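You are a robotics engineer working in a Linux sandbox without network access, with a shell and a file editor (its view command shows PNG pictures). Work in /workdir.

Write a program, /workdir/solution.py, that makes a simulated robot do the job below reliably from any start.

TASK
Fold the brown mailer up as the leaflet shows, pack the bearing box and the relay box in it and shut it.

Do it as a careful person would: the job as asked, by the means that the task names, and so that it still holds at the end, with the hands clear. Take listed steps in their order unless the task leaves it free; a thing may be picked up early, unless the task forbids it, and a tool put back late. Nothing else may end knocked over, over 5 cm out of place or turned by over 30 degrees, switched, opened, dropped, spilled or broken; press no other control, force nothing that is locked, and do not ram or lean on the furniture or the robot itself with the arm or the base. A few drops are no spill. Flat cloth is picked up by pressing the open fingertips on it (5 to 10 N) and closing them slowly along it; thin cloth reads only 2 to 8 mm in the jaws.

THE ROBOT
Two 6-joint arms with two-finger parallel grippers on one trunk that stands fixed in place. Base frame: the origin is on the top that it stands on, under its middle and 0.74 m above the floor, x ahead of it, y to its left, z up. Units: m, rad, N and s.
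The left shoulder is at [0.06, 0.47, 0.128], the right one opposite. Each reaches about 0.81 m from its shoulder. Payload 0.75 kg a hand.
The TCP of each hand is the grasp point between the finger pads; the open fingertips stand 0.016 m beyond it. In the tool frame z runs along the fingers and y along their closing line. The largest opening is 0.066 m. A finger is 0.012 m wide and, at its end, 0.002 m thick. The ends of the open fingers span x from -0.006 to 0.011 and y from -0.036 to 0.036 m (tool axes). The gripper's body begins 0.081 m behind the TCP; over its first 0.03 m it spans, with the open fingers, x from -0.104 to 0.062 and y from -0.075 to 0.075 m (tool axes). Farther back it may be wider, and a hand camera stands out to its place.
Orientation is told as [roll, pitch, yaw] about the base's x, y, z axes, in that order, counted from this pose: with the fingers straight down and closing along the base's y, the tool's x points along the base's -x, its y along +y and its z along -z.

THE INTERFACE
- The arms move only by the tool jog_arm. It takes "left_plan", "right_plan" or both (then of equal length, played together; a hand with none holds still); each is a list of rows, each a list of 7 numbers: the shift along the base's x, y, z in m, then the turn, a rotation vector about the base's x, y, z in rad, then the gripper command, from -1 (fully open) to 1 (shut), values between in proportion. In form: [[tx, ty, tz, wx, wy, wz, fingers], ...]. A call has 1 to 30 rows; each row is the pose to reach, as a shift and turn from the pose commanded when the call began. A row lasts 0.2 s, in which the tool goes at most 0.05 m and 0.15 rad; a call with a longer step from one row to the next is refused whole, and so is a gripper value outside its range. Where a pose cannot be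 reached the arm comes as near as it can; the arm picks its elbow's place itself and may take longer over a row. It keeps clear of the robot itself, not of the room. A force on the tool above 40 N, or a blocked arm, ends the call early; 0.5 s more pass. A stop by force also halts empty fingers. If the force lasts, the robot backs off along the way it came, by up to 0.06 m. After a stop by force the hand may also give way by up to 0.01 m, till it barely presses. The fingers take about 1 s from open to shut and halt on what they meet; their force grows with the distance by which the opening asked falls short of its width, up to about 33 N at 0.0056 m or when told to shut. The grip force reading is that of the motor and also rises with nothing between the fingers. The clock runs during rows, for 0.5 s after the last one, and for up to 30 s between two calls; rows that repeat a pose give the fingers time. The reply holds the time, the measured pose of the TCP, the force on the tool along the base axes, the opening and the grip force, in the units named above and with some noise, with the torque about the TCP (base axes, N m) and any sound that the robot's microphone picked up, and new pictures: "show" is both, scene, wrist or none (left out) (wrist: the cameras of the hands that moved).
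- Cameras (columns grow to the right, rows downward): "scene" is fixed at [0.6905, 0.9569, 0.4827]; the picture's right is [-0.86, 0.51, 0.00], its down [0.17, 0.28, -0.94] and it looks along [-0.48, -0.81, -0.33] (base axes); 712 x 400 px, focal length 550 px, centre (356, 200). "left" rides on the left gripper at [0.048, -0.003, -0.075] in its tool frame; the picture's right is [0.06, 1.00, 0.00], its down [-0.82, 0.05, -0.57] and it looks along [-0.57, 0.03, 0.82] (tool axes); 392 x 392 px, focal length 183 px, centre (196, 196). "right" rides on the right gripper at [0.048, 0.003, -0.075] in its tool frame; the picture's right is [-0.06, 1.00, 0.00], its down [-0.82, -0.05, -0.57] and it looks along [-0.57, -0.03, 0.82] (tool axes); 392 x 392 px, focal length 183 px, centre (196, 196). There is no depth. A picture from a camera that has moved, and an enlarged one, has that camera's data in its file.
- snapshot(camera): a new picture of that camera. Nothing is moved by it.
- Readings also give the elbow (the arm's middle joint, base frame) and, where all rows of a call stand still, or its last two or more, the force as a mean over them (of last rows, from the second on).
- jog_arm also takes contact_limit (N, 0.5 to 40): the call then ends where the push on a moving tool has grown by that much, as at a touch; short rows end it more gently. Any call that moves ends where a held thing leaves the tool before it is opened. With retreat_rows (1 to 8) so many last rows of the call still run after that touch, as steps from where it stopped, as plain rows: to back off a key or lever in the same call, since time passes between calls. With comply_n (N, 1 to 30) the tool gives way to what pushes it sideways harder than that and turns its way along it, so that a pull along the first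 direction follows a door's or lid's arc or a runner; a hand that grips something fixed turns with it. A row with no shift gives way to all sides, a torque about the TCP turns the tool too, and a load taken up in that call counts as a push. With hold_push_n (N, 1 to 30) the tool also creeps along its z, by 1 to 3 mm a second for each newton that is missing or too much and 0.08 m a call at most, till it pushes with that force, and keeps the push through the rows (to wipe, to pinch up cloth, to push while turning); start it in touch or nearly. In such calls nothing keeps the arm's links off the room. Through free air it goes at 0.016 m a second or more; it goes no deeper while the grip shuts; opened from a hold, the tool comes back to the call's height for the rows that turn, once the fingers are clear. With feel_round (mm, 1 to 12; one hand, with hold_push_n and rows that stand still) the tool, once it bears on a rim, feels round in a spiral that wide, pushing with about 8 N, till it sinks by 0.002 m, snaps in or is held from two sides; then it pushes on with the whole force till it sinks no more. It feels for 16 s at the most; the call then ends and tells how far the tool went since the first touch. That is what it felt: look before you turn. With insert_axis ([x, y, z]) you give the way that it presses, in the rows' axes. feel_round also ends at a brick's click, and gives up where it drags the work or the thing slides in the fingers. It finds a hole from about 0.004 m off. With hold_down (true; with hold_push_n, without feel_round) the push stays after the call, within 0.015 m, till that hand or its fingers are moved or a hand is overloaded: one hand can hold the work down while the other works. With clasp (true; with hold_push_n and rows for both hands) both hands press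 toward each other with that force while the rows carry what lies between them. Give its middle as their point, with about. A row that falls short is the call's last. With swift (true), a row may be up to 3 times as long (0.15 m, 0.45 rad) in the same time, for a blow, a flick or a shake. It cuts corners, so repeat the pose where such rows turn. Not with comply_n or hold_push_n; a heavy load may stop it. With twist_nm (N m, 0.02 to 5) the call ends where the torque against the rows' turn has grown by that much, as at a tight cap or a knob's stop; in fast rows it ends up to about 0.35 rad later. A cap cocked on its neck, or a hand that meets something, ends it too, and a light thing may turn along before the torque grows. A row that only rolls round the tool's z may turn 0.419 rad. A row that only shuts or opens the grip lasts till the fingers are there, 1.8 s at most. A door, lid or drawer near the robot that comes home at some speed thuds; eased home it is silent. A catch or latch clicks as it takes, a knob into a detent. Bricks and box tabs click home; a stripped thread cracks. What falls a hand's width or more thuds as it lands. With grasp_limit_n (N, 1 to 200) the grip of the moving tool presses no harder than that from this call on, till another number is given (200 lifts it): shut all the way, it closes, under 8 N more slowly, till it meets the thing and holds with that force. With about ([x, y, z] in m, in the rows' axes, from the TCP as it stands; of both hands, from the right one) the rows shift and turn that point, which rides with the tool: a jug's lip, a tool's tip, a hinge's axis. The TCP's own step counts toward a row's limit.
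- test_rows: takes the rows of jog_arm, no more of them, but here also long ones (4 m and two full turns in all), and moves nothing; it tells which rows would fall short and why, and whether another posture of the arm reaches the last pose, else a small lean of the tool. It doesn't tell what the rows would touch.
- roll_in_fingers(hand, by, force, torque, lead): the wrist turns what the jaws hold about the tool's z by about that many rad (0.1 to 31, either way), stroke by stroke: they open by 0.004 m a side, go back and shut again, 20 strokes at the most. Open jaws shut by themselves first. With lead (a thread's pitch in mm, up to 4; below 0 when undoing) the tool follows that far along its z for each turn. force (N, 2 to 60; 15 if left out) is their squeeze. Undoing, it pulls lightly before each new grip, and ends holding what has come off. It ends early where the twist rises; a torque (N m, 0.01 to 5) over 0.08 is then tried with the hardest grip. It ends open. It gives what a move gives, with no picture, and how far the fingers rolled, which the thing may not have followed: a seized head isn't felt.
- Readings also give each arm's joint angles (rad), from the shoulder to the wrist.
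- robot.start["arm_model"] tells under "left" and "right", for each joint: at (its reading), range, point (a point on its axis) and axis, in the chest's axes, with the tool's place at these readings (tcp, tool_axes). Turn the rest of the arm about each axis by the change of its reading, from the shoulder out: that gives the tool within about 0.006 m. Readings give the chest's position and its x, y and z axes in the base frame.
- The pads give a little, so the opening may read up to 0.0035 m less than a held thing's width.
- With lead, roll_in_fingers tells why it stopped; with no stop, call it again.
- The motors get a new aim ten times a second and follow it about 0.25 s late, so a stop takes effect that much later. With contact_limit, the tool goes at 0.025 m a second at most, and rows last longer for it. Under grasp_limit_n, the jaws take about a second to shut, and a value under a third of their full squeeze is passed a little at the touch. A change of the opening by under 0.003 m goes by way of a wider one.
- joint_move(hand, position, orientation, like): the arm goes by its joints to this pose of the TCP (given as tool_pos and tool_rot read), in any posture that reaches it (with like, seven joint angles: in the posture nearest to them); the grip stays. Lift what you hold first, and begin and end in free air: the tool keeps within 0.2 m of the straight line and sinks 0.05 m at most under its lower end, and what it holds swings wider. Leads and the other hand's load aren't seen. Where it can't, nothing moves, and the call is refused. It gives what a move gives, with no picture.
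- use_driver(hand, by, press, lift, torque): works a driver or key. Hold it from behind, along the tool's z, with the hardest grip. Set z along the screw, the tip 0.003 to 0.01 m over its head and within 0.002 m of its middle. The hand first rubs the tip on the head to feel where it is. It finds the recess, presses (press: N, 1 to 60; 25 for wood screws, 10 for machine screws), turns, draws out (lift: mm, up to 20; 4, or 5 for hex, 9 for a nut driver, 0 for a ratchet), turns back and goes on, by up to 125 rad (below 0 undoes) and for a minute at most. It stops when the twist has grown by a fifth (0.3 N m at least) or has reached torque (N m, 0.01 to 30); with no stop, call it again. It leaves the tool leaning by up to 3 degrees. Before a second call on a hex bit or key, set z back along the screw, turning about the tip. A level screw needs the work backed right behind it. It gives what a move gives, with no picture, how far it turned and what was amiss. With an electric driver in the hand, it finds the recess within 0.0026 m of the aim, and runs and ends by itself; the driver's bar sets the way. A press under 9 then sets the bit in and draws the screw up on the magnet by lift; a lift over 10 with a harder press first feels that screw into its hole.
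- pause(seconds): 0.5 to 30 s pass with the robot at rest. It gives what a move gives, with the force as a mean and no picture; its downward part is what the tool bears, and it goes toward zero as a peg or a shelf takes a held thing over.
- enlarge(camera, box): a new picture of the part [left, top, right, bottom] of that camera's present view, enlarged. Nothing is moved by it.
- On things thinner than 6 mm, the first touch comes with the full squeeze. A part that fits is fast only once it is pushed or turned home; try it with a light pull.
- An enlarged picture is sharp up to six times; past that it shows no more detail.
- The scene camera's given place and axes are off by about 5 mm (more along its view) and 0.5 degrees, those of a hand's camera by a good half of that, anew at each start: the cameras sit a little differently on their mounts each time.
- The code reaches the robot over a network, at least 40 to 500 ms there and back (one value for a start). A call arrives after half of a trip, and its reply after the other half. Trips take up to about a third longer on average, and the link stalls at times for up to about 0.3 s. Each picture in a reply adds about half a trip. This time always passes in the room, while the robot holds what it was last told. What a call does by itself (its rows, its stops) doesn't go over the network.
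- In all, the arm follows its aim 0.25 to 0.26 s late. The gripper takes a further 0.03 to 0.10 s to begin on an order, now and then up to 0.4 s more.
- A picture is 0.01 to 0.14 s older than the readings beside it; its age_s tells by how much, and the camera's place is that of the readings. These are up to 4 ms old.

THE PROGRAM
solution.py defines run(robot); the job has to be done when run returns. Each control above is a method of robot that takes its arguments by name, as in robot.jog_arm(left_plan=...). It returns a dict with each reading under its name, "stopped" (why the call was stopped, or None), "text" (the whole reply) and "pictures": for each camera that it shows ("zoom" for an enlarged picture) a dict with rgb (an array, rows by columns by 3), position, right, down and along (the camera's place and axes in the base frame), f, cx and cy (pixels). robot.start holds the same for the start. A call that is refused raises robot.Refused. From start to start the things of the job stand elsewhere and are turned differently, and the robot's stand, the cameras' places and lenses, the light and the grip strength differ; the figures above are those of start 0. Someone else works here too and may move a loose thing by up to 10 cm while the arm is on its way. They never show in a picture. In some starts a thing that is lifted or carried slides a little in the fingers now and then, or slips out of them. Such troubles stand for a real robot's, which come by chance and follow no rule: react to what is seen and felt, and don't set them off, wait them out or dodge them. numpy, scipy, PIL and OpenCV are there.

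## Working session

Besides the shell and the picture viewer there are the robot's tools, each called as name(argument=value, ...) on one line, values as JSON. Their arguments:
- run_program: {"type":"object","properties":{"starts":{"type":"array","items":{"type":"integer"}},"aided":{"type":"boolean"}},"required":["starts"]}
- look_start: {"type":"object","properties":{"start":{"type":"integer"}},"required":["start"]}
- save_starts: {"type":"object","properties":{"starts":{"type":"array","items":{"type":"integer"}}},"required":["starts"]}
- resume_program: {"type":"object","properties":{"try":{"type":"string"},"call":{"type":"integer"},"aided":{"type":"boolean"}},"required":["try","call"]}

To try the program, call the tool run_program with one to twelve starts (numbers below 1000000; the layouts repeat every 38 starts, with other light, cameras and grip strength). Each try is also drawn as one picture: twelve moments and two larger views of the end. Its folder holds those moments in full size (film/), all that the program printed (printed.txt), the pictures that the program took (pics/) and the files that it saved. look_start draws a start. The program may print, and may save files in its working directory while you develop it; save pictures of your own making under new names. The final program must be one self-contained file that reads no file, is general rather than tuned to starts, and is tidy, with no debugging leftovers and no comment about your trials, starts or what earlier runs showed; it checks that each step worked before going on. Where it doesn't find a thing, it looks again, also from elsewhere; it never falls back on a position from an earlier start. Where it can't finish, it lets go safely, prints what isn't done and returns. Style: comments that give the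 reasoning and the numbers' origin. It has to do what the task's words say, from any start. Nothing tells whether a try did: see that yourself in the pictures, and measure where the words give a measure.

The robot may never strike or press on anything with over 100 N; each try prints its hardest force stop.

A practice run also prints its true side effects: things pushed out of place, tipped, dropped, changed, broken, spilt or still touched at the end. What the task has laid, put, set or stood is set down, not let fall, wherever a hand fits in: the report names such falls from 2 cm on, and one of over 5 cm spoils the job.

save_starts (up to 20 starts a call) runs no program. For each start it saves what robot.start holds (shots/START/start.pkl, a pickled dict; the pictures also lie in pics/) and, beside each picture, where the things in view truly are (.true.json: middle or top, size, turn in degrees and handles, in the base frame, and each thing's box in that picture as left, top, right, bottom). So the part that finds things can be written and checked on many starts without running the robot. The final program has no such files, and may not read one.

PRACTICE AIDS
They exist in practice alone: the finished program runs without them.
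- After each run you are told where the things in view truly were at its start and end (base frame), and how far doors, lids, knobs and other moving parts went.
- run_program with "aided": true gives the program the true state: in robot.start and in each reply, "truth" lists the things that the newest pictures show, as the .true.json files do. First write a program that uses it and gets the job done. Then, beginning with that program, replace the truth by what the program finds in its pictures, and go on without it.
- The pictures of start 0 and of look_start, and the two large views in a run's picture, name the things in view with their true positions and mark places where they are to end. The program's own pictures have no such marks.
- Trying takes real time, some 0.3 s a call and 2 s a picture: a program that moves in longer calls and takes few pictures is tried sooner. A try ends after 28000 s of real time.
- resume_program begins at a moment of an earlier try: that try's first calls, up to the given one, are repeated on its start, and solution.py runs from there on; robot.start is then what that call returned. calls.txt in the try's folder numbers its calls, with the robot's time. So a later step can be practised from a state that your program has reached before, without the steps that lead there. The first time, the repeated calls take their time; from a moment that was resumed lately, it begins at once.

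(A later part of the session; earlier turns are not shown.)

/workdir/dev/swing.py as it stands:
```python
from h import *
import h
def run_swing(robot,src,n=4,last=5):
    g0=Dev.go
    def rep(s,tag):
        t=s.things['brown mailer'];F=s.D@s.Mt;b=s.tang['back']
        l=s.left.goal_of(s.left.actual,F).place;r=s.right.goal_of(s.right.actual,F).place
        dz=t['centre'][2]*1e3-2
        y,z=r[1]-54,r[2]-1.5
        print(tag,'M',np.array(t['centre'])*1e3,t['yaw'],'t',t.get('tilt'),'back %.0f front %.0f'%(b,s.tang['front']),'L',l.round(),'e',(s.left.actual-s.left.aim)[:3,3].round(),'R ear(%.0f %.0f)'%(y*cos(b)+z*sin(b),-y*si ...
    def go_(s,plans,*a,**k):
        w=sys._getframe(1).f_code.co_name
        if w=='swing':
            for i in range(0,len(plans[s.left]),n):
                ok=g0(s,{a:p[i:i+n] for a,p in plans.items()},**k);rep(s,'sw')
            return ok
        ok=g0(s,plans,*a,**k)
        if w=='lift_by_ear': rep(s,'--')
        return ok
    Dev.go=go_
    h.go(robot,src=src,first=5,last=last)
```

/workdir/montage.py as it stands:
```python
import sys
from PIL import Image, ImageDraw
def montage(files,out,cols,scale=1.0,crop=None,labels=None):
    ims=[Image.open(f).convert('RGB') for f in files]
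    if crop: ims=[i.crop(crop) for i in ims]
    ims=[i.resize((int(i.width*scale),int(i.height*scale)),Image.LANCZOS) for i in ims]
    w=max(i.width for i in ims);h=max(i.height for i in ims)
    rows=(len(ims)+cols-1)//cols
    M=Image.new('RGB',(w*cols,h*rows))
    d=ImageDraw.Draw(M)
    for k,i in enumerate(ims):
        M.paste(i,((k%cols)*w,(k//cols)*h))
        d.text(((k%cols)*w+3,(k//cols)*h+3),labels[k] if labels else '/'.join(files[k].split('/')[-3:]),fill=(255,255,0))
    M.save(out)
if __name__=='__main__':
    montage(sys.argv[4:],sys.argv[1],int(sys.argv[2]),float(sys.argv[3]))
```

```bash
cd /workdir && sed -n '421,$p' src/p4_job.py
```

```text
        self.wait(10)
        self.go({arm: [at(a, 0) for a in np.linspace(155, 90, 10)] + [at(90, 30), at(90, 30, 90)]})

    def raise_back(self):
        """Raise back wall and lid by the right ear, and leave the right hand clamping it.

        The flap lies under the mast, so the left hand first pulls the blank out by
        its front wall, and brings it back while the lid rises.
        """
        puller, lifter = self.left, self.right
        self.look(self.arms)
        for _ in range(4):
            # One hand always keeps hold, as the floor may overhang the table's edge.
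            if not 1 < puller.width < 6:
                self.grip_front(puller)
            if not lifter.goal.gap:
                eased = self.here(lifter, push=NO_PUSH)
                self.go({lifter: [eased, eased.but(gap=24), eased.by(y=-15, z=60, gap=24, back=0)]})
            if self.pull_out(puller, lifter) and self.lift_by_ear(puller, lifter):
                eased = self.here(puller, push=NO_PUSH)
                self.go({puller: [eased.but(gap=36), eased.by(x=20, z=50, gap=36)]})
                if self.look([puller], {"back": (30, 90, 96), "lid": (-24, 0, 12)})["back"] > 82:
                    return
        raise Failed("the back wall is not up")

    def grip_front(self, arm):
        wall = self.mailer.angles["front"]
        self.go({arm: [self.here(arm, z=100, gap=30), front_grip(wall, 30, 45, 85, 28)]}, trim=0.7)
        self.go({arm: [front_grip(wall, gap, 45, 34, 28) for gap in (30, 0)]}, dwell=2)

    def pull_out(self, puller, watcher):
        """Pull the blank forward by its front wall; True if the flap is then clear of the mast."""
        far = on_table(CLEAR_OF_MAST, 0, 90)
        self.go({puller: self.moved(puller, self.here(puller, z=36.5, push=NO_PUSH), far),
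                 watcher: self.moved(watcher, HOME.but(y=50), far)}, 50, dwell=1)
        self.mailer.frame = far
        # A lid that has been let go, or has leant on the mast, sinks back.
        sunk = {"back": (0, 9, 60), "lid": (-12, 0, 12)} if self.mailer.angles["back"] > 3 else {}
        self.look([watcher], sunk, move=False)
        return self.mailer.frame[0, 3] > CLEAR_OF_MAST - 12

    def lift_by_ear(self, puller, lifter):
        """Swing the back wall up and bring the blank home; False if the lid stayed behind."""
        wall = front_grip(88, 0, 45, 34, 28)

        def swing(start, end):
            plans = {puller: [], lifter: []}
            for angle in np.linspace(start, end, int((end - start) / 1.5) + 1)[1:]:
                x = max(self.safe_x - 10, np.interp(angle, [30, 45, 80], [CLEAR_OF_MAST, 290, 170]))
                force = 4 * sin(angle + 35)     # the crease's 140 N mm on the ear's lever
                # A floor that lies wholly past the table's edge is carried back over it, or it would catch.
                rise = min(angle / 2, np.interp(x - self.first_x, [140, 165], [0, 10]))
                goals = {lifter: ear_grip(angle, 0, push=(0, -force, 0)),
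                         puller: wall.but(push=(0, force, np.interp(angle, [60, 80], [0, -3])))}
                for arm, goal in goals.items():
                    plans[arm].append(self.moved(arm, goal.by(z=rise), on_table(x, 0, 90)))
            return self.go(plans)

        angle = max(0, self.mailer.angles["back"])
        self.go({lifter: [Goal(120, 70, 100, 90, 5, 15, 30), ear_grip(angle, 30, 45)]}, trim=0.7)
        self.go({lifter: [ear_grip(angle, 30), ear_grip(angle, 0)]}, dwell=2)
        if angle < 20:
            swing(angle, 30)
            angle, self.mailer = 30, self.mailer.folded({"back": 30})
            # If the ear has slid in the fingers, the flap would be run against the mast's foot.
            seen, agreement = recognise([self.scene_view()], self.mailer, {"back": (0, 27, 39)}, False)
            if agreement > 0.38 and seen.angles["back"] < 17:
                return False
        arrived = swing(angle, 90)
        self.mailer.frame = BENCH @ on_table(*(self.here(puller, BENCH).place - wall.place)[:2], 0)
        if arrived:
            self.go({lifter: ear_grip(92, 0, push=(0, -3, -15)),
                     puller: self.here(puller, push=(0, 3, -3))}, 25)
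            self.go({lifter: self.here(lifter, push=(0, 0, -15)), puller: self.here(puller, push=NO_PUSH)})
        return arrived

    def raise_side(self, arm):
        """Lift the side flap by its raised edge until the outer wall stands; it sinks back to 50."""
        outer, inner = "outer" + arm.mark, "inner" + arm.mark
        for _ in range(3):
            panel = inverse(self.mailer.frame) @ self.mailer.panel_frames()[NAMES.index(inner)]
            edge = carry(panel, (217.5 * arm.side, 0, 0))
            x, z, lean, depth = abs(edge[0]) - 93.3, edge[2] - HALF_CARD, 14, min(13, edge[2] - 5)
            radius, first = np.hypot(x, z), np.degrees(np.arctan2(z, x))

            def at(angle, shorter, push=0):
                return Goal(93.3 + (radius - shorter) * cos(angle) + HALF_CARD - depth * sin(lean), -5,
                            HALF_CARD + (radius - shorter) * sin(angle) - depth * cos(lean),
                            90, lean, max(-22, -angle / 2), 40, 1, (-push * cos(angle), 0, 0))

            self.go({arm: [Goal(190, -5, 100, 60, gap=40), at(first, 0).by(x=12, z=30)]}, trim=0.7)
            self.go({arm: at(first, 0).by(x=12)})
            # The flap's two creases give under the push, which shortens it by 7 mm.
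            arc = [at(angle, min(7, (angle - first) / 2.5), 2) for angle in np.linspace(first, 105, 11)]
            self.go({arm: arc}, 40, dwell=15)
            self.go({arm: [at(angle, 5) for angle in (95, 85, 75, 65)] + [at(60, -30)]})
            if self.look([arm], {outer: (0, 51, 72), inner: (0, 21, 51)})[outer] > 35:
                return
        raise Failed("a side wall would not come up")

    def ease_back(self):
        """Let the clamped back wall out to 86 degrees: past 90 its corner blocks the wall's top."""
        arm = self.right
        for _ in range(4):
            excess = np.clip(self.mailer.angles["back"] - 86, -7, 7)
            if abs(excess) < 2:
                return
            goal = self.here(arm, push=(0, 0, -8))
            x, y, z = carry(hinge(np.array([0, 54, HALF_CARD]), -X_AXIS * np.radians(excess)), goal.place)
            self.go({arm: goal.but(y=y, z=z, back=goal.back + excess)}, 10, dwell=2)
            self.look([self.left], {"back": (78, 87, 96)})

    def roll_side(self, arm):
        """Roll the inner wall over the ears and lock it; each of its two tabs clicks when it is home."""
        wall = [name + arm.mark for name in ("outer", "top", "inner", "front ear", "back ear")]
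        # Unlocked, all three creases spring back to about half.
        sprung = dict(zip(wall, ((36, 52, 93), (39, 51, 93), (39, 51, 99))))
        clicks = self.clicks
        for attempt in range(4):
            self.check_hold()
            squeezed = self.roll_over(arm) and self.lock_tabs(arm)
            self.go({arm: self.here(arm, push=NO_PUSH, gap=26)})
            self.go({arm: [arm.goal, Goal(88, 3, 85, 90, 0, -15, 26)]}, grasp_limit_n=200)
            self.mailer = self.mailer.folded(dict.fromkeys(wall, 90))
            if self.look([arm], sprung if self.clicks < clicks + 2 else {})[wall[0]] > 85 and squeezed:
                self.mailer = self.mailer.folded(dict.fromkeys(wall, 90))
                self.seat_tabs(arm)
                if self.clicks >= clicks + 2 or attempt > 1:
                    self.look([arm])
                    return
        raise Failed("the tabs of a side wall are not in their slots")

    def roll_over(self, arm):
        """One finger bends the inner wall down inside the ears, the other keeps the outer wall up."""
        def at(x, z, lean, gap=32):
            return Goal(x, 10, z, 90, lean, -15, gap, -1)

        if self.mailer.angles["top" + arm.mark] < 30:
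            self.go({arm: [at(170, 135, 15), at(180, 125, 20), at(175, 78, 20)]}, trim=0.6)
            self.go({arm: [at(150, 75, 25), at(100, 75, 28)]}, 50)
        else:
            # Once rolled and sprung back, the wall lies low: the outer finger has to pick it up.
            self.go({arm: [at(150, 130, 15), at(135, 105, 28, 52), at(125, 72, 36, 52)]}, trim=0.6)
            self.go({arm: [at(x, z, 38, 52) for x, z in ((85, 70), (68, 77), (58, 79))]}, 30)
        # Pressing near the fold takes so much force that the wall levers the ears into its own way.
        self.go({arm: [at(71, 74, 33), at(68, 64, 20), at(66, 54, 8), at(66, 45, 0)]}, 20, dwell=1)
        # A finger that is still at the walls' height has jammed the inner wall on an ear.
        return self.here(arm).z < 56 and self.go({arm: [at(68, 33, 0, 30), at(71, 14, -4, 30)]}, 30, dwell=1)

    def lock_tabs(self, arm):
        """Squeeze the double wall, which brings the tabs over their slots, and slide them home."""
        squeeze = Goal(90, 10, 17, 90, 0, -15, 0)
        for lean in (-4, -7, -7):
            # The tabs ride over the floor, so the inner wall and its finger have to rise by 3 mm.
            self.go({arm: [Goal(71, 10, 13, 90, lean, -15, 26 - lean, -1),
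                           Goal(84, 10, 18, 90, 0, -15, 13, -1)]}, 15, dwell=2)
            self.go({arm: squeeze}, dwell=4)
            if arm.width < 12:      # three layers of card
                self.go({arm: squeeze.but(z=9, push=(0, 0, -12))}, 10, dwell=4, grasp_limit_n=8)
                return True
        return False

    def seat_tabs(self, arm):
        """Press the wall's top level, which drives the tabs fully home."""
        flat = Goal(88, -25, 63, 0, 0, -15, 0)
        self.go({arm: flat.by(x=30, z=45)})
        self.press({arm: flat}, (0, 0, -20))
        self.lift([arm], 20)
        self.stand_back([arm])

    def left_side(self):
        """The right hand still clamps the back ear, which holds both the back wall and the tray."""
        self.ease_back()
        self.raise_side(self.left)
        self.look([self.left], {"back": (78, 87, 96)}, move=False)
        self.ease_back()
        self.roll_side(self.left)

    def right_side(self):
        """The finished left wall now keeps the back wall up, and the left hand holds the tray by it."""
        arm = self.right
        self.hold(self.left)
        eased = self.here(arm, push=NO_PUSH)
        self.go({arm: [eased, eased.but(gap=20), eased.by(y=-25, z=60, gap=20)]})
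        self.look([arm], {"back": (72, 84, 93)})
        self.raise_side(arm)
        self.roll_side(arm)
        self.let_go(self.left)

    def hold(self, arm):
        """Hold the tray by a wall's top, leaning well out of the lid's way.

        The second finger hangs outside the wall, so the first cannot slide into the wing's way.
        """
        goal = WALL_TOP
        self.go({arm: goal.by(x=30, z=45, out=30)})
        for _ in range(3):
            self.press({arm: goal}, (-4.5, 0, -21))
            # If the second finger has landed on the top, the first stands 8 mm too high.
            excess = self.here(arm).z - goal.z
            if -7 < excess < 4:
                break
            goal = goal.by(x=np.sign(excess) * 2.5)
        self.holder = arm

    def check_hold(self):
        """Set the holding finger down anew if the tray has slid from under it, or has swung round."""
        arm = self.holder
        if arm and not (85 < self.here(arm).x < 97 and self.lies_straight(2)):
            self.let_go(arm)
            self.square_tray()
            self.hold(arm)
            self.look([self.other(arm)])

    def let_go(self, arm):
        self.holder = None
        self.lift([arm], 20)
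        self.stand_back([arm])

    def lies_straight(self, slack):
        """A tray can only be set straight once both side walls stand; till then any pose has to do."""
        error = (self.mailer.frame[:2, 3] - (self.safe_x, 0)) * (1, 0.6)
        return (abs(yaw_of(self.mailer.frame) - 90) < 6 * slack and norm(error) < 12 * slack
                or self.mailer.angles["outer-"] < 75)

    def square_tray(self, slack=1):
        """Drag the tray straight with a fingertip on each side wall."""
        target, grip = on_table(self.safe_x, 0, 90), Goal(89.5, -8, 63, 90, 25, gap=0)
        self.look(self.arms)
        for _ in range(3):
            if self.lies_straight(slack):
                return
            self.go({arm: grip.by(x=30, z=45) for arm in self.arms})
            frames = [part_way(self.mailer.frame, target, share) for share in np.linspace(0, 1, 5)]
            self.drag({arm: [arm.goal_of(arm.pose_of(grip, frame), BENCH, gap=0, finger=0)
                             for frame in frames] for arm in self.arms}, (-3, 0, -10), target)
            self.look(self.arms)

    # ---- the lid

    def on_lid(self, slope, x, up, inward, **more):
        """A goal that lies up the lid from its hinge and inward of its middle layer."""
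        back = self.mailer.angles["back"]
        return Goal(x, 54 + 59 * cos(back) - up * cos(slope) - inward * sin(slope),
                    HALF_CARD + 59 * sin(back) + up * sin(slope) - inward * cos(slope), **more)

    def fold_wing(self, arm):
        """A wing only enters the tray if it stands at 90 or more, so it is pinched flat on the lid."""
        name = "wing" + arm.mark
        self.hold(self.other(arm))
        self.look([arm])
        for _ in range(5):
            self.check_hold()
            if self.mailer.angles[name] < 35:
                self.crease_wing(arm, self.mailer.angles[name])
                likely = 54
            else:
                likely = 96 if self.pinch_wing(arm) else 66
            lid = self.mailer.angles["lid"]
            angles = self.look([arm], {"lid": (lid - 15, lid, lid + 15), name: (-9, likely, 111)})
            if angles[name] > 88 and likely > 90:
                return
        raise Failed("a lid wing does not stand square")

    def crease_wing(self, arm, angle):
        """Swing the wing to 100 degrees; at the 50 that stay, the jaws span wing and lid."""
        slope, lean = self.mailer.lid_slope, 28

        def at(a, gap, above=0):
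            reach = 32 + above * sin(lean)
            axes = Rotation.from_euler("XZY", [90 - slope, -a, lean], True).as_matrix()
            return self.on_lid(slope, 82.3 + reach * cos(a), 70 + above * cos(lean), reach * sin(a),
                               gap=gap, **leaning(axes))

        self.go({arm: [at(angle, 36, 45).by(x=40, y=-30), at(angle, 36, 45)]}, trim=0.7)
        self.go({arm: [at(angle, 36), at(angle, 0)]}, dwell=2)
        self.go({arm: [at(a, 0) for a in np.linspace(angle, 100, 11)]}, dwell=12)
        self.go({arm: [at(a, 0) for a in range(90, 49, -10)] + [at(50, 24), at(50, 24, 50)]})

    def pinch_wing(self, arm):
        """One finger sweeps the wing over while the other passes behind the lid; True if pinched flat."""
        slope = self.mailer.lid_slope

        def at(x, out, gap=42, inward=-5):
            return self.on_lid(slope, x, 70, inward, out=out, back=slope - 90, gap=gap, finger=-1)

        # At more than 40 degrees the hand would line up with the forearm, where the wrist flips.
        self.go({arm: [Goal(160, 20, 130, out=10, gap=44), at(135, 12)]}, trim=0.7)
        self.go({arm: [at(110, 20), at(85, 30), at(62, 37, 36), at(48, 40, 26)]}, 25)
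        self.go({arm: at(50, 40, 0, 1.5)}, dwell=8)
        flat = arm.width < 12       # two layers of card and the wedge between them
        self.go({arm: [at(52, 40), at(85, 30), at(135, 12), Goal(160, 30, 130, out=10, gap=44)]}, 75)
        return flat

    def fold_wings(self):
        self.fold_wing(self.right)
        self.let_go(self.left)
        self.look(self.arms)
        self.fold_wing(self.left)

    def fold_flap(self):
        """Leave the flap at only about 50 degrees: its spring is what keeps the lid shut."""
        arm = self.left
        for _ in range(3):
            self.check_hold()
            start, angle = self.mailer.lid_slope, self.mailer.angles["flap"]

            def at(a, gap, reach=36):
                slope = start + 0.15 * (a - angle)
                return self.on_lid(slope, 35, 105 + reach * cos(a), reach * sin(a),
                                   out=25, back=slope - a - 90, gap=gap)

            self.go({arm: [at(angle, 36, 80).by(x=120, y=-30), at(angle, 36, 80)]}, trim=0.7)
            self.go({arm: [at(angle, 36), at(angle, 0)]}, dwell=2)
            self.go({arm: [at(a, 0) for a in np.linspace(angle, 110, 12)]}, dwell=20)
            self.go({arm: [at(a, 0) for a in range(100, 59, -10)]
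                     + [at(60, 24), at(60, 24, 80), at(60, 24, 80).by(x=130, y=-20)]})
            lid = self.mailer.angles["lid"]
            if self.look([arm], {"lid": (lid - 21, lid, lid + 21), "flap": (-9, 57, 81)})["flap"] > 42:
                return
        raise Failed("the tuck flap is not folded")

    def lower_lid(self):
        """Bring the lid down so that the wings enter; held there, it stays half shut."""
        arm = self.left

        def at(slope, inward=-4, push=0):
            return self.on_lid(slope, 25, 93, inward, out=15, back=np.interp(slope, [40, 100], [0, 12]),
                               gap=0, push=(0, -push * sin(slope), -push * cos(slope)))

        for _ in range(3):
            self.check_hold()
            start = self.mailer.lid_slope
            self.go({arm: [at(start, -30).by(x=125), at(start, -26)]}, trim=0.7)
            for end in (65, 55, 15):    # the wings' edges pass the walls' tops between 65 and 55 degrees
                self.go({arm: [at(slope, push=1.5) for slope in np.linspace(start, end, 6)]}, 40)
                start = end
                if self.here(arm).y > arm.goal.y + 11:
                    break       # a wing rests on a wall
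            else:
                self.wait(10)
            self.go({arm: [at(start + 15), at(start + 35), at(start + 40, -20)]}, 50)
            self.go({arm: arm.goal.by(x=110)})
            self.look([arm], {"back": (81, 90, 93), "lid": (-9, 45, 75), "flap": (30, 51, 81)})
            if self.mailer.lid_slope < 56:
                return
        raise Failed("a wing does not enter the tray")

    def tuck(self):
        """The front fingertip bends the flap in behind the wall, the rear one takes over on the lid.

        The flap's edge passes the front wall when the lid is 30 degrees open, and
        has to be bent to over 100 degrees by then.
        """
        arm = self.left

        def on_flap(slope, angle, above=0, push=0):
            return self.on_lid(slope, 25, 105 + 32 * cos(angle) + (2 + above) * sin(angle),
                               32 * sin(angle) - (2 + above) * cos(angle), out=12, back=-38, gap=42, finger=1,
                               push=(0, push * sin(angle - slope), -push * cos(angle - slope)))

        def on_top(slope, back, gap, push):
            return self.on_lid(slope, 25, 74, -2, out=12, back=back, gap=gap, finger=-1, push=(0, 0, -push))

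        for most, slip in ((114, 11.5), (116, 13), (118, 15), (122, 20)):
            self.check_hold()
            slope, angle = self.mailer.lid_slope, self.mailer.angles["flap"]
            self.go({arm: [on_flap(slope, angle, 40).by(x=110), on_flap(slope, angle, 30),
                           on_flap(slope, angle, 12)]}, trim=0.7)
            self.go({arm: [on_flap(slope + (37 - slope) * share ** 0.5, angle + (most - angle) * share,
                                   push=4 * share) for share in np.linspace(0, 1, 6)]
                     + [on_flap(s, most - (37 - s) / 2, push=3.3) for s in (30, 21)]}, 20, dwell=1)
            # The push takes the finger 7 mm past its goal; if it is more, the tray gave way, not the flap.
            if self.here(arm).y < arm.goal.y + slip:
                self.go({arm: [on_top(20, -36, 46, 2), on_top(19, -30, 60, 2)]}, 10, dwell=2)
                self.go({arm: [on_top(18, 0, 60, 2), on_top(10, 8, 40, 3), on_top(0, 8, 40, 8)]},
                        20, dwell=15)
                self.lift([arm], 90)
            else:
                self.go({arm: [on_flap(30, 90, 10), on_flap(slope, angle, 30)]}, 40)
                self.go({arm: arm.goal.by(x=110)})
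            self.look([arm], {"front": (81, 84, 93), "back": (81, 84, 93), "lid": (-9, 96, 102),
                              "flap": (-9, 84, 99)}, wary=True)
            if self.mailer.lid_slope < 22:
                self.mailer = self.mailer.folded({"flap": 84})      # out of sight now
                self.let_go(self.right)
                return
        raise Failed("the flap is not tucked in")

    def press_shut(self):
        """Press the lid home, then stand front and back wall upright, which tightens the flap."""
        self.square_tray(2)
        for force in (10, 13):
            if self.mailer.lid_slope > 0:
                on_lid = Goal(20, -15, 61, 90, 28, gap=0)
                self.go({self.left: on_lid.but(z=115)}, trim=0.7)
                self.press({self.left: on_lid}, (0, 0, -2 * force))
                self.lift([self.left])
            self.squeeze_walls(force)
            angles = self.look(self.arms, {"front": (81, 90, 93), "back": (81, 87, 93), "lid": (30, 93, 102)})
            if self.mailer.lid_slope < 2.5 and min(angles["front"], angles["back"]) > 85:
                return
        if self.mailer.lid_slope > 4:
            raise Failed("the lid does not stay shut")

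    def squeeze_walls(self, force):
        """Push on front and back wall along one line, so that the mailer neither slides nor turns."""
        ways = {self.right: 1, self.left: -1}
        # The leaning fingers touch about 6 mm outward of their tips.
        touch = {self.right: Goal(-6, -60, 45, 90, 28, -30, 0), self.left: Goal(-6, 65, 45, 0, 28, 5, 0)}

        def both(*stages):
            return {arm: [goal.by(y=-ways[arm] * off, z=up, push=(0, ways[arm] * push, 0))
                          for off, up, push in stages] for arm, goal in touch.items()}

        ramp = [(0, 0, force * share) for share in np.linspace(0, 1, 7)]
        self.go(both((18, 55, 0)), trim=0.7)
        self.go(both((18, 0, 0)), trim=0.5)
        self.go(both(*ramp), 25, dwell=15)
        self.go(both(*ramp[::-1], (20, 0, 0)), 25)
        self.go(both((20, 55, 0)))

    def withdraw(self):
        """Let go of everything and take the hands up and away."""
        self.stops = 0
        eased = {arm: self.here(arm, BENCH, push=NO_PUSH) for arm in self.arms}
        self.go({arm: [goal, goal.but(gap=min(OPEN, arm.width + 20))] for arm, goal in eased.items()},
                frame=BENCH, grasp_limit_n=200)
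        self.go({arm: [arm.goal.but(z=max(arm.goal.z, 130)), HOME.by(x=20, z=40)] for arm in self.arms},
                frame=BENCH)

    def steps(self):
        return [
            ("find the blank", self.calibrate),
            ("bring it between the arms", self.fetch_blank),
            ("fold the front wall", self.fold_front),
            ("fold the left ears", lambda: self.fold_ears(self.left)),
            ("fold the right ears", lambda: self.fold_ears(self.right)),
            ("raise the back wall", self.raise_back),
            ("roll the left side wall", self.left_side),
            ("roll the right side wall", self.right_side),
            ("set the tray straight", self.square_tray),
            ("pack the boxes", self.pack),
            ("fold the wings", self.fold_wings),
            ("fold the tuck flap", self.fold_flap),
            ("lower the lid", self.lower_lid),
            ("tuck the flap in", self.tuck),
            ("press the mailer shut", self.press_shut),
        ]


def run(robot):
    job = Job(robot)
    steps = job.steps()
    try:
        while steps:
            job.stops = 0
            steps[0][1]()
            steps.pop(0)
        print("The mailer is folded, packed and shut.")
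    except Exception as trouble:    # whatever went wrong, the hands must still let go
        print("Stopped: %s. Not done: %s." % (trouble, "; ".join(name for name, _ in steps)))
    try:
        job.withdraw()
    except robot.Refused as trouble:
        print("The hands could not be taken away: %s" % trouble)
```

```bash
cd /workdir && cat > dev/seq.py <<'E'
import sys
def load(d):
    out=[];t0=0
    for l in open('/workdir/runs/%s/calls.txt'%d):
        n,t,_,k=l.split()[:4]; t=float(t)
        out.append((int(n),t-t0,k,t)); t0=t
    return out
for d in sys.argv[1:]:
    s=d+': ';prev=None
    for n,dt,k,t in load(d):
        if k=='jog_arm': s+=('\n%d@%d: '%(n,t-dt) if prev=='enlarge' else '')+'%.1f '%dt
        else: s+=k[0].upper()+' '
        prev=k
    print(s)
E
python3 dev/seq.py 112_start7604 112_start7610 112_start7613
```

```text
112_start7604: 3.2 S S E 
5@3: 4.8 S S 2.3 S S 2.3 S S 2.2 S S 2.4 S S 2.9 S S E 
24@26: 4.6 S 3.4 S 2.5 3.5 4.5 S 6.8 0.8 S 1.7 3.5 1.1 S S E 
41@59: 3.8 1.1 1.3 0.8 3.3 1.5 3.4 S S E 
51@75: 3.9 1.2 0.9 2.0 1.4 3.5 S S E 
60@88: 2.8 1.2 1.4 1.0 1.7 3.0 1.0 1.6 2.1 S S E 
72@105: 3.7 1.2 1.3 1.0 1.8 1.0 2.1 2.3 1.6 2.0 5.2 P 4.9 3.5 S S E 
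89@157: 3.8 1.5 1.2 1.0 1.1 S E 
96@166: 3.4 1.4 1.3 1.0 1.6 3.4 1.1 1.5 3.6 S E 
107@185: 3.4 1.4 1.0 1.1 1.3 1.1 1.6 3.4 1.1 1.4 3.6 S E 
120@206: 3.7 1.0 6.7 0.8 2.3 3.2 S E 
128@224: 1.9 3.1 6.6 4.9 P 4.5 3.2 S E 
137@259: 2.3 3.4 3.1 1.5 1.2 1.0 1.1 S E 
146@273: 3.5 1.4 1.3 1.0 1.7 2.8 1.1 1.4 3.8 S E 
157@292: 3.5 1.5 1.2 1.1 1.6 2.8 1.6 1.5 3.8 S E 
168@311: 3.9 1.1 6.6 0.9 2.2 3.5 S E 
176@329: 1.8 2.6 6.7 4.8 P 4.3 3.4 S E 
185@364: 2.4 3.3 1.1 S S E 
191@371: 2.8 2.9 2.8 S E 
196@380: 4.6 3.1 4.7 E 
200@392: 11.1 2.6 1.1 0.8 1.8 1.7 S E 
208@412: 2.1 1.1 S E 
212@415: 1.5 1.1 S E 
216@418: 3.8 1.1 6.7 4.0 1.9 3.5 S E S E 
226@440: 4.2 2.5 4.2 2.3 2.1 0.8 1.7 2.3 1.5 1.7 3.4 S E 
239@467: 1.9 1.3 1.0 1.3 1.1 1.5 1.9 1.1 S E 
249@478: 3.3 1.3 1.2 1.0 2.3 3.4 S E 
257@491: 3.8 1.1 6.7 4.0 1.8 3.5 S E 
265@513: 4.5 2.3 4.2 2.8 2.5 0.8 1.7 2.8 1.1 1.7 3.4 S E 
278@541: 2.6 1.3 1.4 1.1 1.4 1.9 1.0 S E 
287@552: 2.2 1.3 3.2 1.1 S S E 
294@560: 4.8 1.3 1.2 1.0 1.6 1.4 3.5 S S E 
304@575: 5.3 S 1.9 1.3 0.8 1.4 3.7 1.4 6.8 0.8 S 3.1 S 4.0 2.4 2.9 1.4 2.1 1.4 1.8 S E 
326@619: 2.2 3.4 4.9 S 2.0 1.2 0.9 1.8 1.4 1.9 S 4.5 S 3.9 3.8 2.9 1.4 1.8 1.5 1.4 S E 
348@660: 2.2 3.4 3.5 1.5 1.2 1.1 1.0 S E 
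357@674: 2.0 3.1 6.7 1.3 3.8 2.5 S E 
365@694: 2.5 4.3 2.6 4.0 1.2 S E 
372@709: 1.8 3.5 1.0 S S E 
378@716: 3.7 1.2 1.2 1.3 1.2 1.1 S E 
386@726: 1.9 2.8 6.7 1.3 3.8 2.5 S E 
394@745: 2.5 4.3 2.6 4.0 1.2 S E 
401@760: 3.3 3.0 6.7 3.2 5.1 2.3 S E 
409@784: 3.1 3.2 1.9 2.8 P 2.6 1.7 1.8 S E 
419@812: 3.6 6.1 1.8 5.9 1.6 1.9 S E 
427@833: 13.4 3.4 1.1 S S E 
433@852: 4.0 1.3 5.7 2.8 1.3 3.7 S S E 
442@871: 1.6 1.2 
112_start7610: 3.4 S S E 
5@4: 5.2 S S 2.6 S S 2.7 S S 2.5 S S 2.6 S S 3.3 S S E 
24@33: 5.0 S 5.9 S 2.7 2.3 4.7 S 3.1 S 7.1 1.6 S 2.3 1.3 1.5 1.0 3.5 1.7 2.0 S 1.9 3.7 1.3 S S E 
51@89: 4.3 1.5 1.1 3.5 1.7 3.7 S S E 
60@106: 3.1 1.7 1.2 1.9 3.1 1.2 2.0 2.2 S S E 
71@124: 3.2 1.4 1.3 1.8 3.1 1.8 1.9 2.2 S S E 
82@142: 4.0 1.4 1.5 1.3 1.4 1.2 2.2 2.7 1.8 2.2 5.5 P 5.0 3.8 S S E 
99@198: 4.4 1.7 1.3 1.5 1.2 1.3 S E 
107@210: 3.7 1.6 1.5 1.3 1.8 3.1 1.2 1.7 3.9 S E 
118@231: 3.9 1.5 1.3 1.8 3.1 1.7 1.7 3.8 S E 
128@251: 3.7 1.6 1.4 1.3 1.9 3.1 1.3 1.7 3.9 S E 
139@272: 4.0 1.2 7.0 1.0 2.5 3.5 S E 
147@292: 2.4 3.2 6.0 P 4.6 3.5 S E 
155@323: 2.7 3.6 3.3 1.7 1.4 1.4 1.2 S E 
164@339: 3.8 1.8 1.4 1.3 1.8 3.2 1.2 1.7 4.1 S E 
175@360: 3.9 1.7 1.4 1.3 1.8 3.6 1.4 1.6 4.1 S E 
186@382: 4.9 1.3 6.9 1.0 2.5 3.6 S E 
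194@403: 2.1 2.9 6.1 P 4.7 3.8 S E 
202@434: 2.8 3.4 1.3 S S E 
208@443: 3.4 3.5 2.6 S E 
213@453: 4.9 3.2 4.9 E 
217@467: 12.1 2.9 1.2 1.0 2.1 2.0 S E 
225@489: 2.4 1.3 S E 
229@494: 1.9 1.3 S E 
233@498: 4.1 1.3 6.8 4.4 2.0 3.7 S E S E 
243@522: 4.7 2.5 4.5 2.4 2.4 1.1 1.9 2.5 1.8 1.9 3.6 S E 
256@553: 2.2 1.5 1.5 1.4 1.7 2.1 1.2 S E 
265@565: 3.6 1.5 1.2 1.5 1.2 2.7 3.7 S E 
274@581: 4.1 1.3 6.8 4.3 2.1 3.6 S E 
282@605: 4.7 2.4 4.5 3.1 2.3 1.2 1.8 2.5 1.3 1.8 3.7 S E 
295@635: 2.3 1.5 1.2 1.5 1.3 1.7 2.1 1.2 S E 
305@648: 2.2 3.5 1.3 S S E 
311@657: 4.9 S 2.4 1.4 1.1 1.7 1.6 3.7 S 2.2 1.3 1.4 1.1 2.7 1.7 2.1 S 2.0 S 4.2 2.5 3.0 1.7 2.3 1.7 1.4 S E 
339@707: 2.4 3.7 5.1 S 2.4 1.6 1.0 1.9 1.6 2.1 S 1.4 S 4.3 2.2 3.1 1.7 2.1 1.7 1.6 S E 
361@749: 2.4 3.5 3.2 1.5 1.6 1.2 1.3 S E 
370@764: 2.4 2.9 6.9 1.4 4.1 2.5 S E 
378@785: 2.9 5.2 2.8 4.2 1.6 S E 
385@803: 2.1 3.5 1.3 S S E 
391@811: 4.1 1.4 1.5 1.3 1.3 S E 
398@822: 2.3 3.4 6.9 1.4 4.1 2.8 S E 
406@844: 3.0 4.5 2.9 4.2 1.4 S E 
413@861: 3.4 3.2 6.9 3.4 5.3 2.4 S E 
421@886: 3.4 3.4 2.1 3.0 P 2.9 1.8 2.1 S E 
431@917: 3.8 6.8 2.1 6.1 1.9 2.1 S E 
439@940: 13.4 3.9 1.3 S S E 
445@960: 4.3 1.5 5.9 3.0 1.6 3.9 S S E 
454@982: 1.9 1.5 
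112_start7613: 3.3 S S E 
5@4: 5.1 S S 2.6 S S 2.6 S S 2.3 S S 2.5 S S 3.1 S S E 
24@31: 5.1 S 3.2 S 2.3 1.4 1.0 1.9 1.6 2.0 S 2.1 3.6 4.6 S 3.8 S 2.8 3.6 1.2 S S E 
47@73: 4.1 1.3 1.0 3.5 1.6 3.6 S S E 
56@89: 2.9 1.4 1.2 1.7 3.1 1.1 1.8 2.2 S S E 
67@106: 3.9 1.4 1.4 1.2 1.4 1.2 3.2 1.8 1.8 2.0 5.4 P 5.0 3.6 S S E 
84@161: 4.1 1.5 1.4 1.2 1.2 S E 
91@171: 3.5 1.6 1.4 1.2 1.8 3.5 1.7 1.6 3.8 S E 
102@192: 3.7 1.6 1.4 1.2 1.8 3.6 1.7 1.5 3.8 S E 
113@213: 4.5 1.2 6.8 1.0 2.4 3.4 S E 
121@233: 2.0 3.0 6.0 P 4.4 3.4 S E 
129@263: 2.6 3.6 3.2 1.6 1.4 1.2 1.3 S E 
138@279: 3.7 1.6 1.4 1.2 1.8 3.4 1.7 1.6 4.0 S E 
149@300: 3.7 1.7 1.3 1.2 1.9 3.1 1.1 1.6 4.0 S E 
160@320: 4.7 1.2 6.8 1.0 2.4 3.6 S E 
168@341: 1.7 2.8 6.0 P 4.6 3.5 S E 
176@371: 2.6 3.4 1.2 S S E 
182@379: 3.0 3.1 3.2 S E 
187@389: 4.8 2.8 5.0 E 
191@402: 7.1 2.8 1.2 1.0 2.1 1.8 S E 
199@418: 2.3 1.2 S E 
203@423: 1.8 1.2 S E 
207@426: 4.0 1.2 6.8 4.2 2.0 3.6 S E S E 
217@450: 4.3 2.4 4.5 2.4 2.4 1.8 2.4 1.2 1.6 3.7 S E 
229@477: 2.2 1.4 1.4 1.1 1.6 2.0 1.2 S E 
238@489: 3.5 1.4 1.4 1.2 2.4 3.6 S E 
246@503: 4.0 1.1 6.9 4.2 1.9 3.6 S E 
254@525: 5.2 2.4 4.3 2.4 2.4 1.0 1.8 2.4 1.7 1.8 3.6 S E 
267@555: 2.1 1.4 1.2 1.3 1.2 1.6 2.0 1.2 S E 
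277@568: 1.9 3.6 1.1 S S E 
283@576: 5.6 S 2.1 1.4 1.0 2.6 1.5 6.9 1.0 S 3.6 S 4.3 2.7 3.0 1.7 2.2 1.5 1.4 S E 
304@620: 2.4 3.6 5.0 S 2.2 1.4 0.9 1.6 4.0 1.6 6.9 1.0 S 4.0 S 4.6 3.2 3.0 1.5 2.2 1.6 1.6 S E 
328@673: 2.4 3.4 3.1 1.5 1.3 1.2 1.2 S E 
337@688: 2.3 3.1 6.8 1.4 4.1 2.5 S E 
345@709: 2.8 4.9 2.8 4.1 1.4 S E 
352@726: 2.0 3.6 1.2 S S E 
358@733: 3.8 1.4 1.4 1.4 1.2 S E 
365@743: 2.1 3.2 6.8 1.4 4.0 2.6 S E 
373@764: 2.7 4.4 2.8 4.1 1.4 S E 
380@780: 3.4 3.2 6.8 3.4 5.2 2.4 S E 
388@805: 3.3 3.4 2.0 3.0 P 2.8 1.8 2.0 S E 
398@835: 3.8 6.8 1.9 6.1 1.7 2.0 S E 
406@858: 13.9 3.6 1.1 S S E 
412@878: 4.1 1.4 5.9 3.0 1.5 3.8 S S E 
421@899: 1.7 1.4 
```

```bash
cd /workdir && cat > solution.py <<'E'
def run(robot):
    print(robot.start["text"][:1500])
    robot.snapshot(camera="left"); robot.snapshot(camera="right")
    robot.enlarge(camera="scene", box=[220,130,470,290])
E
```

```text
(no output)
```

resume_program(try="112_start7604", call=78)

```text
start 7604: the program ran to its end; ended at 118 s after 3 calls; force stops 1, the hardest at 40 N; side effects: spares mailer is still touched; picture: runs/113_start7604/film.png
truly, at the start (base frame, m): brown mailer middle [0.229, -0.033, 0.002], turned 63.0 degrees; bearing box middle [0.037, -0.208, 0.008], turned 58.0 degrees; brown mailer inside top [0.225, -0.032, 0.003], turned 63.0 degrees; relay box middle [0.181, 0.291, 0.009], turned -88.0 degrees; brown mailer right inner wall middle [0.314, 0.134, 0.002], turned to 0.0 degrees (shut 90.0, open 0.0); brown mailer right wall top middle [0.299, 0.106, 0.002], turned to 0.0 degrees (shut 90.0, open 0.0); brown mailer right outer wall middle [0.285, 0.076, 0.002], turned to -0.0 degrees (shut 90.0, open 0.0); brown mailer right front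 ear middle [0.354, 0.031, 0.002], turned to -0.0 degrees (shut 90.0, open 0.0); brown mailer right back ear middle [0.207, 0.105, 0.002], turned to 0.0 degrees (shut 90.0, open 0.0); brown mailer front wall middle [0.303, -0.071, 0.002], turned to 0.0 degrees (shut 90.0, open 0.0); brown mailer left front ear middle [0.251, -0.172, 0.002], turned to -0.0 degrees (shut 90.0, open 0.0); brown mailer left outer wall middle [0.173, -0.143, 0.002], turned to -0.0 degrees (shut 90.0, open 0.0); brown mailer right lid wing middle [0.128, 0.134, 0.002], turned to 0.0 degrees (shut 90.0, open 0.0); brown mailer back wall middle [0.154, 0.004, 0.002], turned to -0.0 degrees (shut 90.0, open 0.0); brown mailer left wall top middle [0.159, -0.172, 0.002], turned to 0.0 degrees (shut 90.0, open 0.0); brown mailer left inner wall middle [0.144, -0.201, 0.002], turned to 0.0 degrees (shut 90.0, open 0.0)
truly, at the end (base frame, m): brown mailer middle [0.233, 0.003, 0.002], turned 90.0 degrees; bearing box middle [0.037, -0.208, 0.008], turned 58.0 degrees; brown mailer inside top [0.229, 0.003, 0.003], turned 90.0 degrees; relay box middle [0.181, 0.291, 0.009], turned -88.0 degrees; brown mailer front wall middle [0.315, 0.003, 0.009], turned to 13.9 degrees (shut 90.0, open 0.0); brown mailer left outer wall middle [0.232, -0.12, 0.002], turned to 0.0 degrees (shut 90.0, open 0.0); brown mailer left back ear middle [0.15, -0.11, 0.002], turned to 0.1 degrees (shut 90.0, open 0.0); brown mailer right front ear middle [0.315, 0.117, 0.008], turned to 0.1 degrees (shut 90.0, open 0.0); brown mailer back wall middle [0.149, 0.004, 0.002], turned to 0.0 degrees (shut 90.0, open 0.0); brown mailer left wall top middle [0.232, -0.152, 0.002], turned to 0.7 degrees (shut 90.0, open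 0.0); brown mailer left front ear middle [0.313, -0.111, 0.008], turned to 0.1 degrees (shut 90.0, open 0.0); brown mailer left inner wall middle [0.231, -0.185, 0.002], turned to -0.0 degrees (shut 90.0, open 0.0); brown mailer right outer wall middle [0.233, 0.126, 0.002], turned to 0.4 degrees (shut 90.0, open 0.0); brown mailer left lid wing middle [0.066, -0.099, 0.002], turned to 0.0 degrees (shut 90.0, open 0.0); brown mailer lid middle [0.067, 0.004, 0.002], turned to 0.0 degrees (shut 90.0, open 0.0); brown mailer right wall top middle [0.234, 0.159, 0.002], turned to 0.5 degrees (shut 90.0, open 0.0)
truly, parts that move: brown mailer right inner wall turns from 90 (shut) to 0 (open) degrees: 0 at the start, 0 to 0 on the way, -0 at the end; brown mailer right wall top turns from 90 (shut) to 0 (open) degrees: 0 at the start, 0 to 0.6 on the way, 0.5 at the end; brown mailer right outer wall turns from 90 (shut) to 0 (open) degrees: -0 at the start, -0.1 to 0.4 on the way, 0.4 at the end; brown mailer right front ear turns from 90 (shut) to 0 (open) degrees: -0 at the start, -0 to 0.1 on the way, 0.1 at the end; brown mailer right back ear turns from 90 (shut) to 0 (open) degrees: 0 at the start, 0 to 0.2 on the way, 0.2 at the end; brown mailer front wall turns from 90 (shut) to 0 (open) degrees: 0 at the start, 0 to 13.9 on the way, 13.9 at the end; brown mailer left front ear turns from 90 (shut) to 0 (open) degrees: -0 at the start, -0 to 0.1 on the way, 0.1 at the end; brown mailer left outer wall turns from 90 (shut) to 0 (open) degrees: -0 at the start, -0.1 to -0 on the way, 0 at the end
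time_s: 117.2
left_tool_pos: [0.3445, 0.0486, 0.0292]
left_tool_rot: [-0.576, -0.276, -1.344]
left_force: [-10.4, 10.9, 3.4]
left_moment: [0.2, 0.16, -0.17]
left_grip_width: 0.0387
left_grip_force: 0.1
left_joint angles: [0.747, 0.73, 0.0, 1.26, 0.635, 1.349, -0.887]
left_elbow: [0.2391, 0.3041, 0.312]
right_tool_pos: [0.2034, -0.0572, 0.0164]
right_tool_rot: [0.361, -0.025, 0.0]
right_force: [-0.5, -3.0, 2.2]
right_moment: [0.16, -0.09, 0.01]
right_grip_width: 0.0
right_grip_force: 26.0
right_joint angles: [1.185, 0.286, 0.0, 1.995, 0.227, 0.525, 1.004]
right_elbow: [0.1129, -0.338, 0.399]
left joints allow a turn about the tool's z of: [2.094, -3.84]
right joints allow a turn about the tool's z of: [2.094, -4.014]
chest position: [0.0, 0.0, 0.1279]
chest axes: [[1.0, 0.0, 0.0], [0.0, 1.0, 0.0], [0.0, 0.0, 1.0]]
stops so far: 1, the hardest at 40 N
stopped in row 8 (left hand): the force on the tool passed its limit at 40 N (the readings are from after the stop); the commanded pose is now the measured one
```

resume_program(try="112_start7610", call=88)

```text
start 7610: the program ran to its end; ended at 157 s after 3 calls; force stops 1, the hardest at 40 N; side effects: spares mailer is still touched; picture: runs/114_start7610/film.png
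truly, at the start (base frame, m): brown mailer middle [0.227, -0.049, 0.002], turned 66.0 degrees; bearing box middle [0.149, -0.353, 0.008], turned -23.0 degrees; brown mailer inside top [0.224, -0.048, 0.003], turned 66.0 degrees; relay box middle [0.131, 0.211, 0.009], turned 179.0 degrees; brown mailer right front ear middle [0.349, 0.021, 0.002], turned to -0.0 degrees (shut 90.0, open 0.0); brown mailer right outer wall middle [0.277, 0.063, 0.002], turned to -0.0 degrees (shut 90.0, open 0.0); brown mailer right wall top middle [0.291, 0.093, 0.002], turned to 0.0 degrees (shut 90.0, open 0.0); brown mailer right inner wall middle [0.304, 0.123, 0.002], turned to 0.0 degrees (shut 90.0, open 0.0); brown mailer front wall middle [0.304, -0.083, 0.002], turned to 0.0 degrees (shut 90.0, open 0.0); brown mailer right back ear middle [0.198, 0.088, 0.002], turned to 0.0 degrees (shut 90.0, open 0.0); brown mailer back wall middle [0.151, -0.015, 0.002], turned to -0.0 degrees (shut 90.0, open 0.0); brown mailer left front ear middle [0.256, -0.186, 0.002], turned to -0.0 degrees (shut 90.0, open 0.0); brown mailer left outer wall middle [0.178, -0.162, 0.002], turned to -0.0 degrees (shut 90.0, open 0.0); brown mailer left wall top middle [0.164, -0.192, 0.002], turned to 0.0 degrees (shut 90.0, open 0.0); brown mailer left inner wall middle [0.151, -0.221, 0.002], turned to 0.0 degrees (shut 90.0, open 0.0); brown mailer right lid wing middle [0.118, 0.113, 0.002], turned to 0.0 degrees (shut 90.0, open 0.0)
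truly, at the end (base frame, m): brown mailer middle [0.233, 0.002, 0.002], turned 88.0 degrees; brown mailer inside top [0.229, 0.002, 0.003], turned 88.0 degrees; relay box middle [0.183, 0.286, 0.009], turned 176.0 degrees; brown mailer front wall middle [0.314, -0.001, 0.012], turned to 20.3 degrees (shut 90.0, open 0.0); brown mailer left outer wall middle [0.229, -0.121, 0.002], turned to 0.0 degrees (shut 90.0, open 0.0); brown mailer left back ear middle [0.147, -0.109, 0.002], turned to 0.1 degrees (shut 90.0, open 0.0); brown mailer right front ear middle [0.317, 0.112, 0.011], turned to 0.0 degrees (shut 90.0, open 0.0); brown mailer back wall middle [0.149, 0.005, 0.002], turned to 0.1 degrees (shut 90.0, open 0.0); brown mailer left wall top middle [0.228, -0.154, 0.002], turned to 1.0 degrees (shut 90.0, open 0.0); brown mailer left front ear middle [0.309, -0.115, 0.011], turned to 0.1 degrees (shut 90.0, open 0.0); brown mailer left inner wall middle [0.227, -0.186, 0.002], turned to -0.0 degrees (shut 90.0, open 0.0); brown mailer right outer wall middle [0.237, 0.125, 0.002], turned to 0.2 degrees (shut 90.0, open 0.0); brown mailer left lid wing middle [0.064, -0.096, 0.002], turned to 0.0 degrees (shut 90.0, open 0.0); brown mailer lid middle [0.068, 0.007, 0.002], turned to 0.0 degrees (shut 90.0, open 0.0); brown mailer right wall top middle [0.238, 0.157, 0.002], turned to 0.4 degrees (shut 90.0, open 0.0); brown mailer right inner wall middle [0.239, 0.19, 0.002], turned to -0.0 degrees (shut 90.0, open 0.0)
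truly, parts that move: brown mailer right front ear turns from 90 (shut) to 0 (open) degrees: -0 at the start, -0 to -0 on the way, 0 at the end; brown mailer right outer wall turns from 90 (shut) to 0 (open) degrees: -0 at the start, -0.1 to 0.2 on the way, 0.2 at the end; brown mailer right wall top turns from 90 (shut) to 0 (open) degrees: 0 at the start, 0 to 0.5 on the way, 0.4 at the end; brown mailer right inner wall turns from 90 (shut) to 0 (open) degrees: 0 at the start, 0 to 0 on the way, -0 at the end; brown mailer front wall turns from 90 (shut) to 0 (open) degrees: 0 at the start, 0 to 46 on the way, 20.3 at the end; brown mailer right back ear turns from 90 (shut) to 0 (open) degrees: 0 at the start, 0 to 0.1 on the way, 0.1 at the end; brown mailer back wall turns from 90 (shut) to 0 (open) degrees: -0 at the start, -0 to 0.1 on the way, 0.1 at the end; brown mailer left front ear turns from 90 (shut) to 0 (open) degrees: -0 at the start, -0 to 0.1 on the way, 0.1 at the end
time_s: 155.4
left_tool_pos: [0.3407, 0.0421, 0.0232]
left_tool_rot: [-0.52, -0.253, -1.45]
left_force: [-8.1, 9.8, 2.5]
left_moment: [0.13, 0.26, -0.1]
left_grip_width: 0.0358
left_grip_force: 0.0
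left_joint angles: [0.784, 0.763, 0.0, 1.194, 0.564, 1.381, -0.901]
left_elbow: [0.237, 0.2931, 0.304]
right_tool_pos: [0.2056, -0.0644, 0.0196]
right_tool_rot: [0.36, 0.028, -0.056]
right_force: [-0.8, -2.5, 2.2]
right_moment: [0.15, 0.02, -0.06]
right_grip_width: 0.0
right_grip_force: 26.0
right_joint angles: [1.159, 0.271, 0.0, 2.005, 0.283, 0.553, 1.0]
right_elbow: [0.1148, -0.3441, 0.4012]
left joints allow a turn about the tool's z of: [2.094, -3.84]
right joints allow a turn about the tool's z of: [1.92, -4.014]
chest position: [-0.0001, 0.0, 0.128]
chest axes: [[1.0, 0.0, 0.0], [0.0, 1.0, 0.0], [0.0, 0.0, 1.0]]
stops so far: 1, the hardest at 40 N
stopped in row 7 (left hand): the force on the tool passed its limit at 40 N (the readings are from after the stop); the commanded pose is now the measured one
```

```bash
cd /workdir && cat src/p[1-4]*.py > solution.py && cmp solution.py dev/sol_111.py; ls runs | tail -3
```

```text
112_start7636
113_start7604
114_start7610
```

```bash
cd /workdir && ls runs/113_start7604/pics runs/114_start7610/pics; python3 montage.py /tmp/m.png 3 1.2 $(ls runs/113_start7604/pics/*.png | tail -3) $(ls runs/114_start7610/pics/*.png | tail -3); cat mk.sh mks.sh mkw.sh mkp.sh; ls dev
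```

```text
runs/113_start7604/pics:
097_left.json
097_left.png
098_right.json
098_right.png
099_zoom.json
099_zoom.png

runs/114_start7610/pics:
112_left.json
112_left.png
113_right.json
113_right.png
114_zoom.json
114_zoom.png
cd /workdir; cat src/p[1-4]*.py > dev/sol.py; python3 -m py_compile dev/sol.py
cat > /workdir/solution.py <<F
import sys; sys.path.insert(0,'/workdir/dev')
from h import *
def run(robot): go(robot,$1)
F
cd /workdir; cat src/p[1-4]*.py > dev/sol.py; python3 -m py_compile dev/sol.py
cat > /workdir/solution.py <<F
import sys; sys.path.insert(0,'/workdir/dev')
from slipear import *
def run(robot): run_slip(robot,$1)
F
cd /workdir; cat src/p[1-4]*.py > dev/sol.py
cat > /workdir/solution.py <<F
import sys; sys.path.insert(0,'/workdir/dev')
from swing import *
def run(robot): run_swing(robot,$1)
F
cd /workdir; cat src/p[1-4]*.py > dev/sol.py
cat > /workdir/solution.py <<F
import sys; sys.path.insert(0,'/workdir/dev')
from pin2 import *
d=dict
def run(robot): many(robot,$1)
F
__pycache__
blank.py
cal1.py
cal2.py
dry.py
ed.py
fmax.py
fn1.py
fw.py
h.py
ident.py
ident2.py
ident3.py
ident4.py
inside.py
job.py
job_old.py
k1.py
kin.py
lay.py
lay2.py
mid.py
pin.py
pin2.py
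probe1.py
pst.py
scan.py
seq.py
slipear.py
sol.py
sol_069.py
sol_075.py
sol_076.py
sol_081.py
sol_089.py
sol_111.py
swing.py
tl.py
vi.py
vl.py
```

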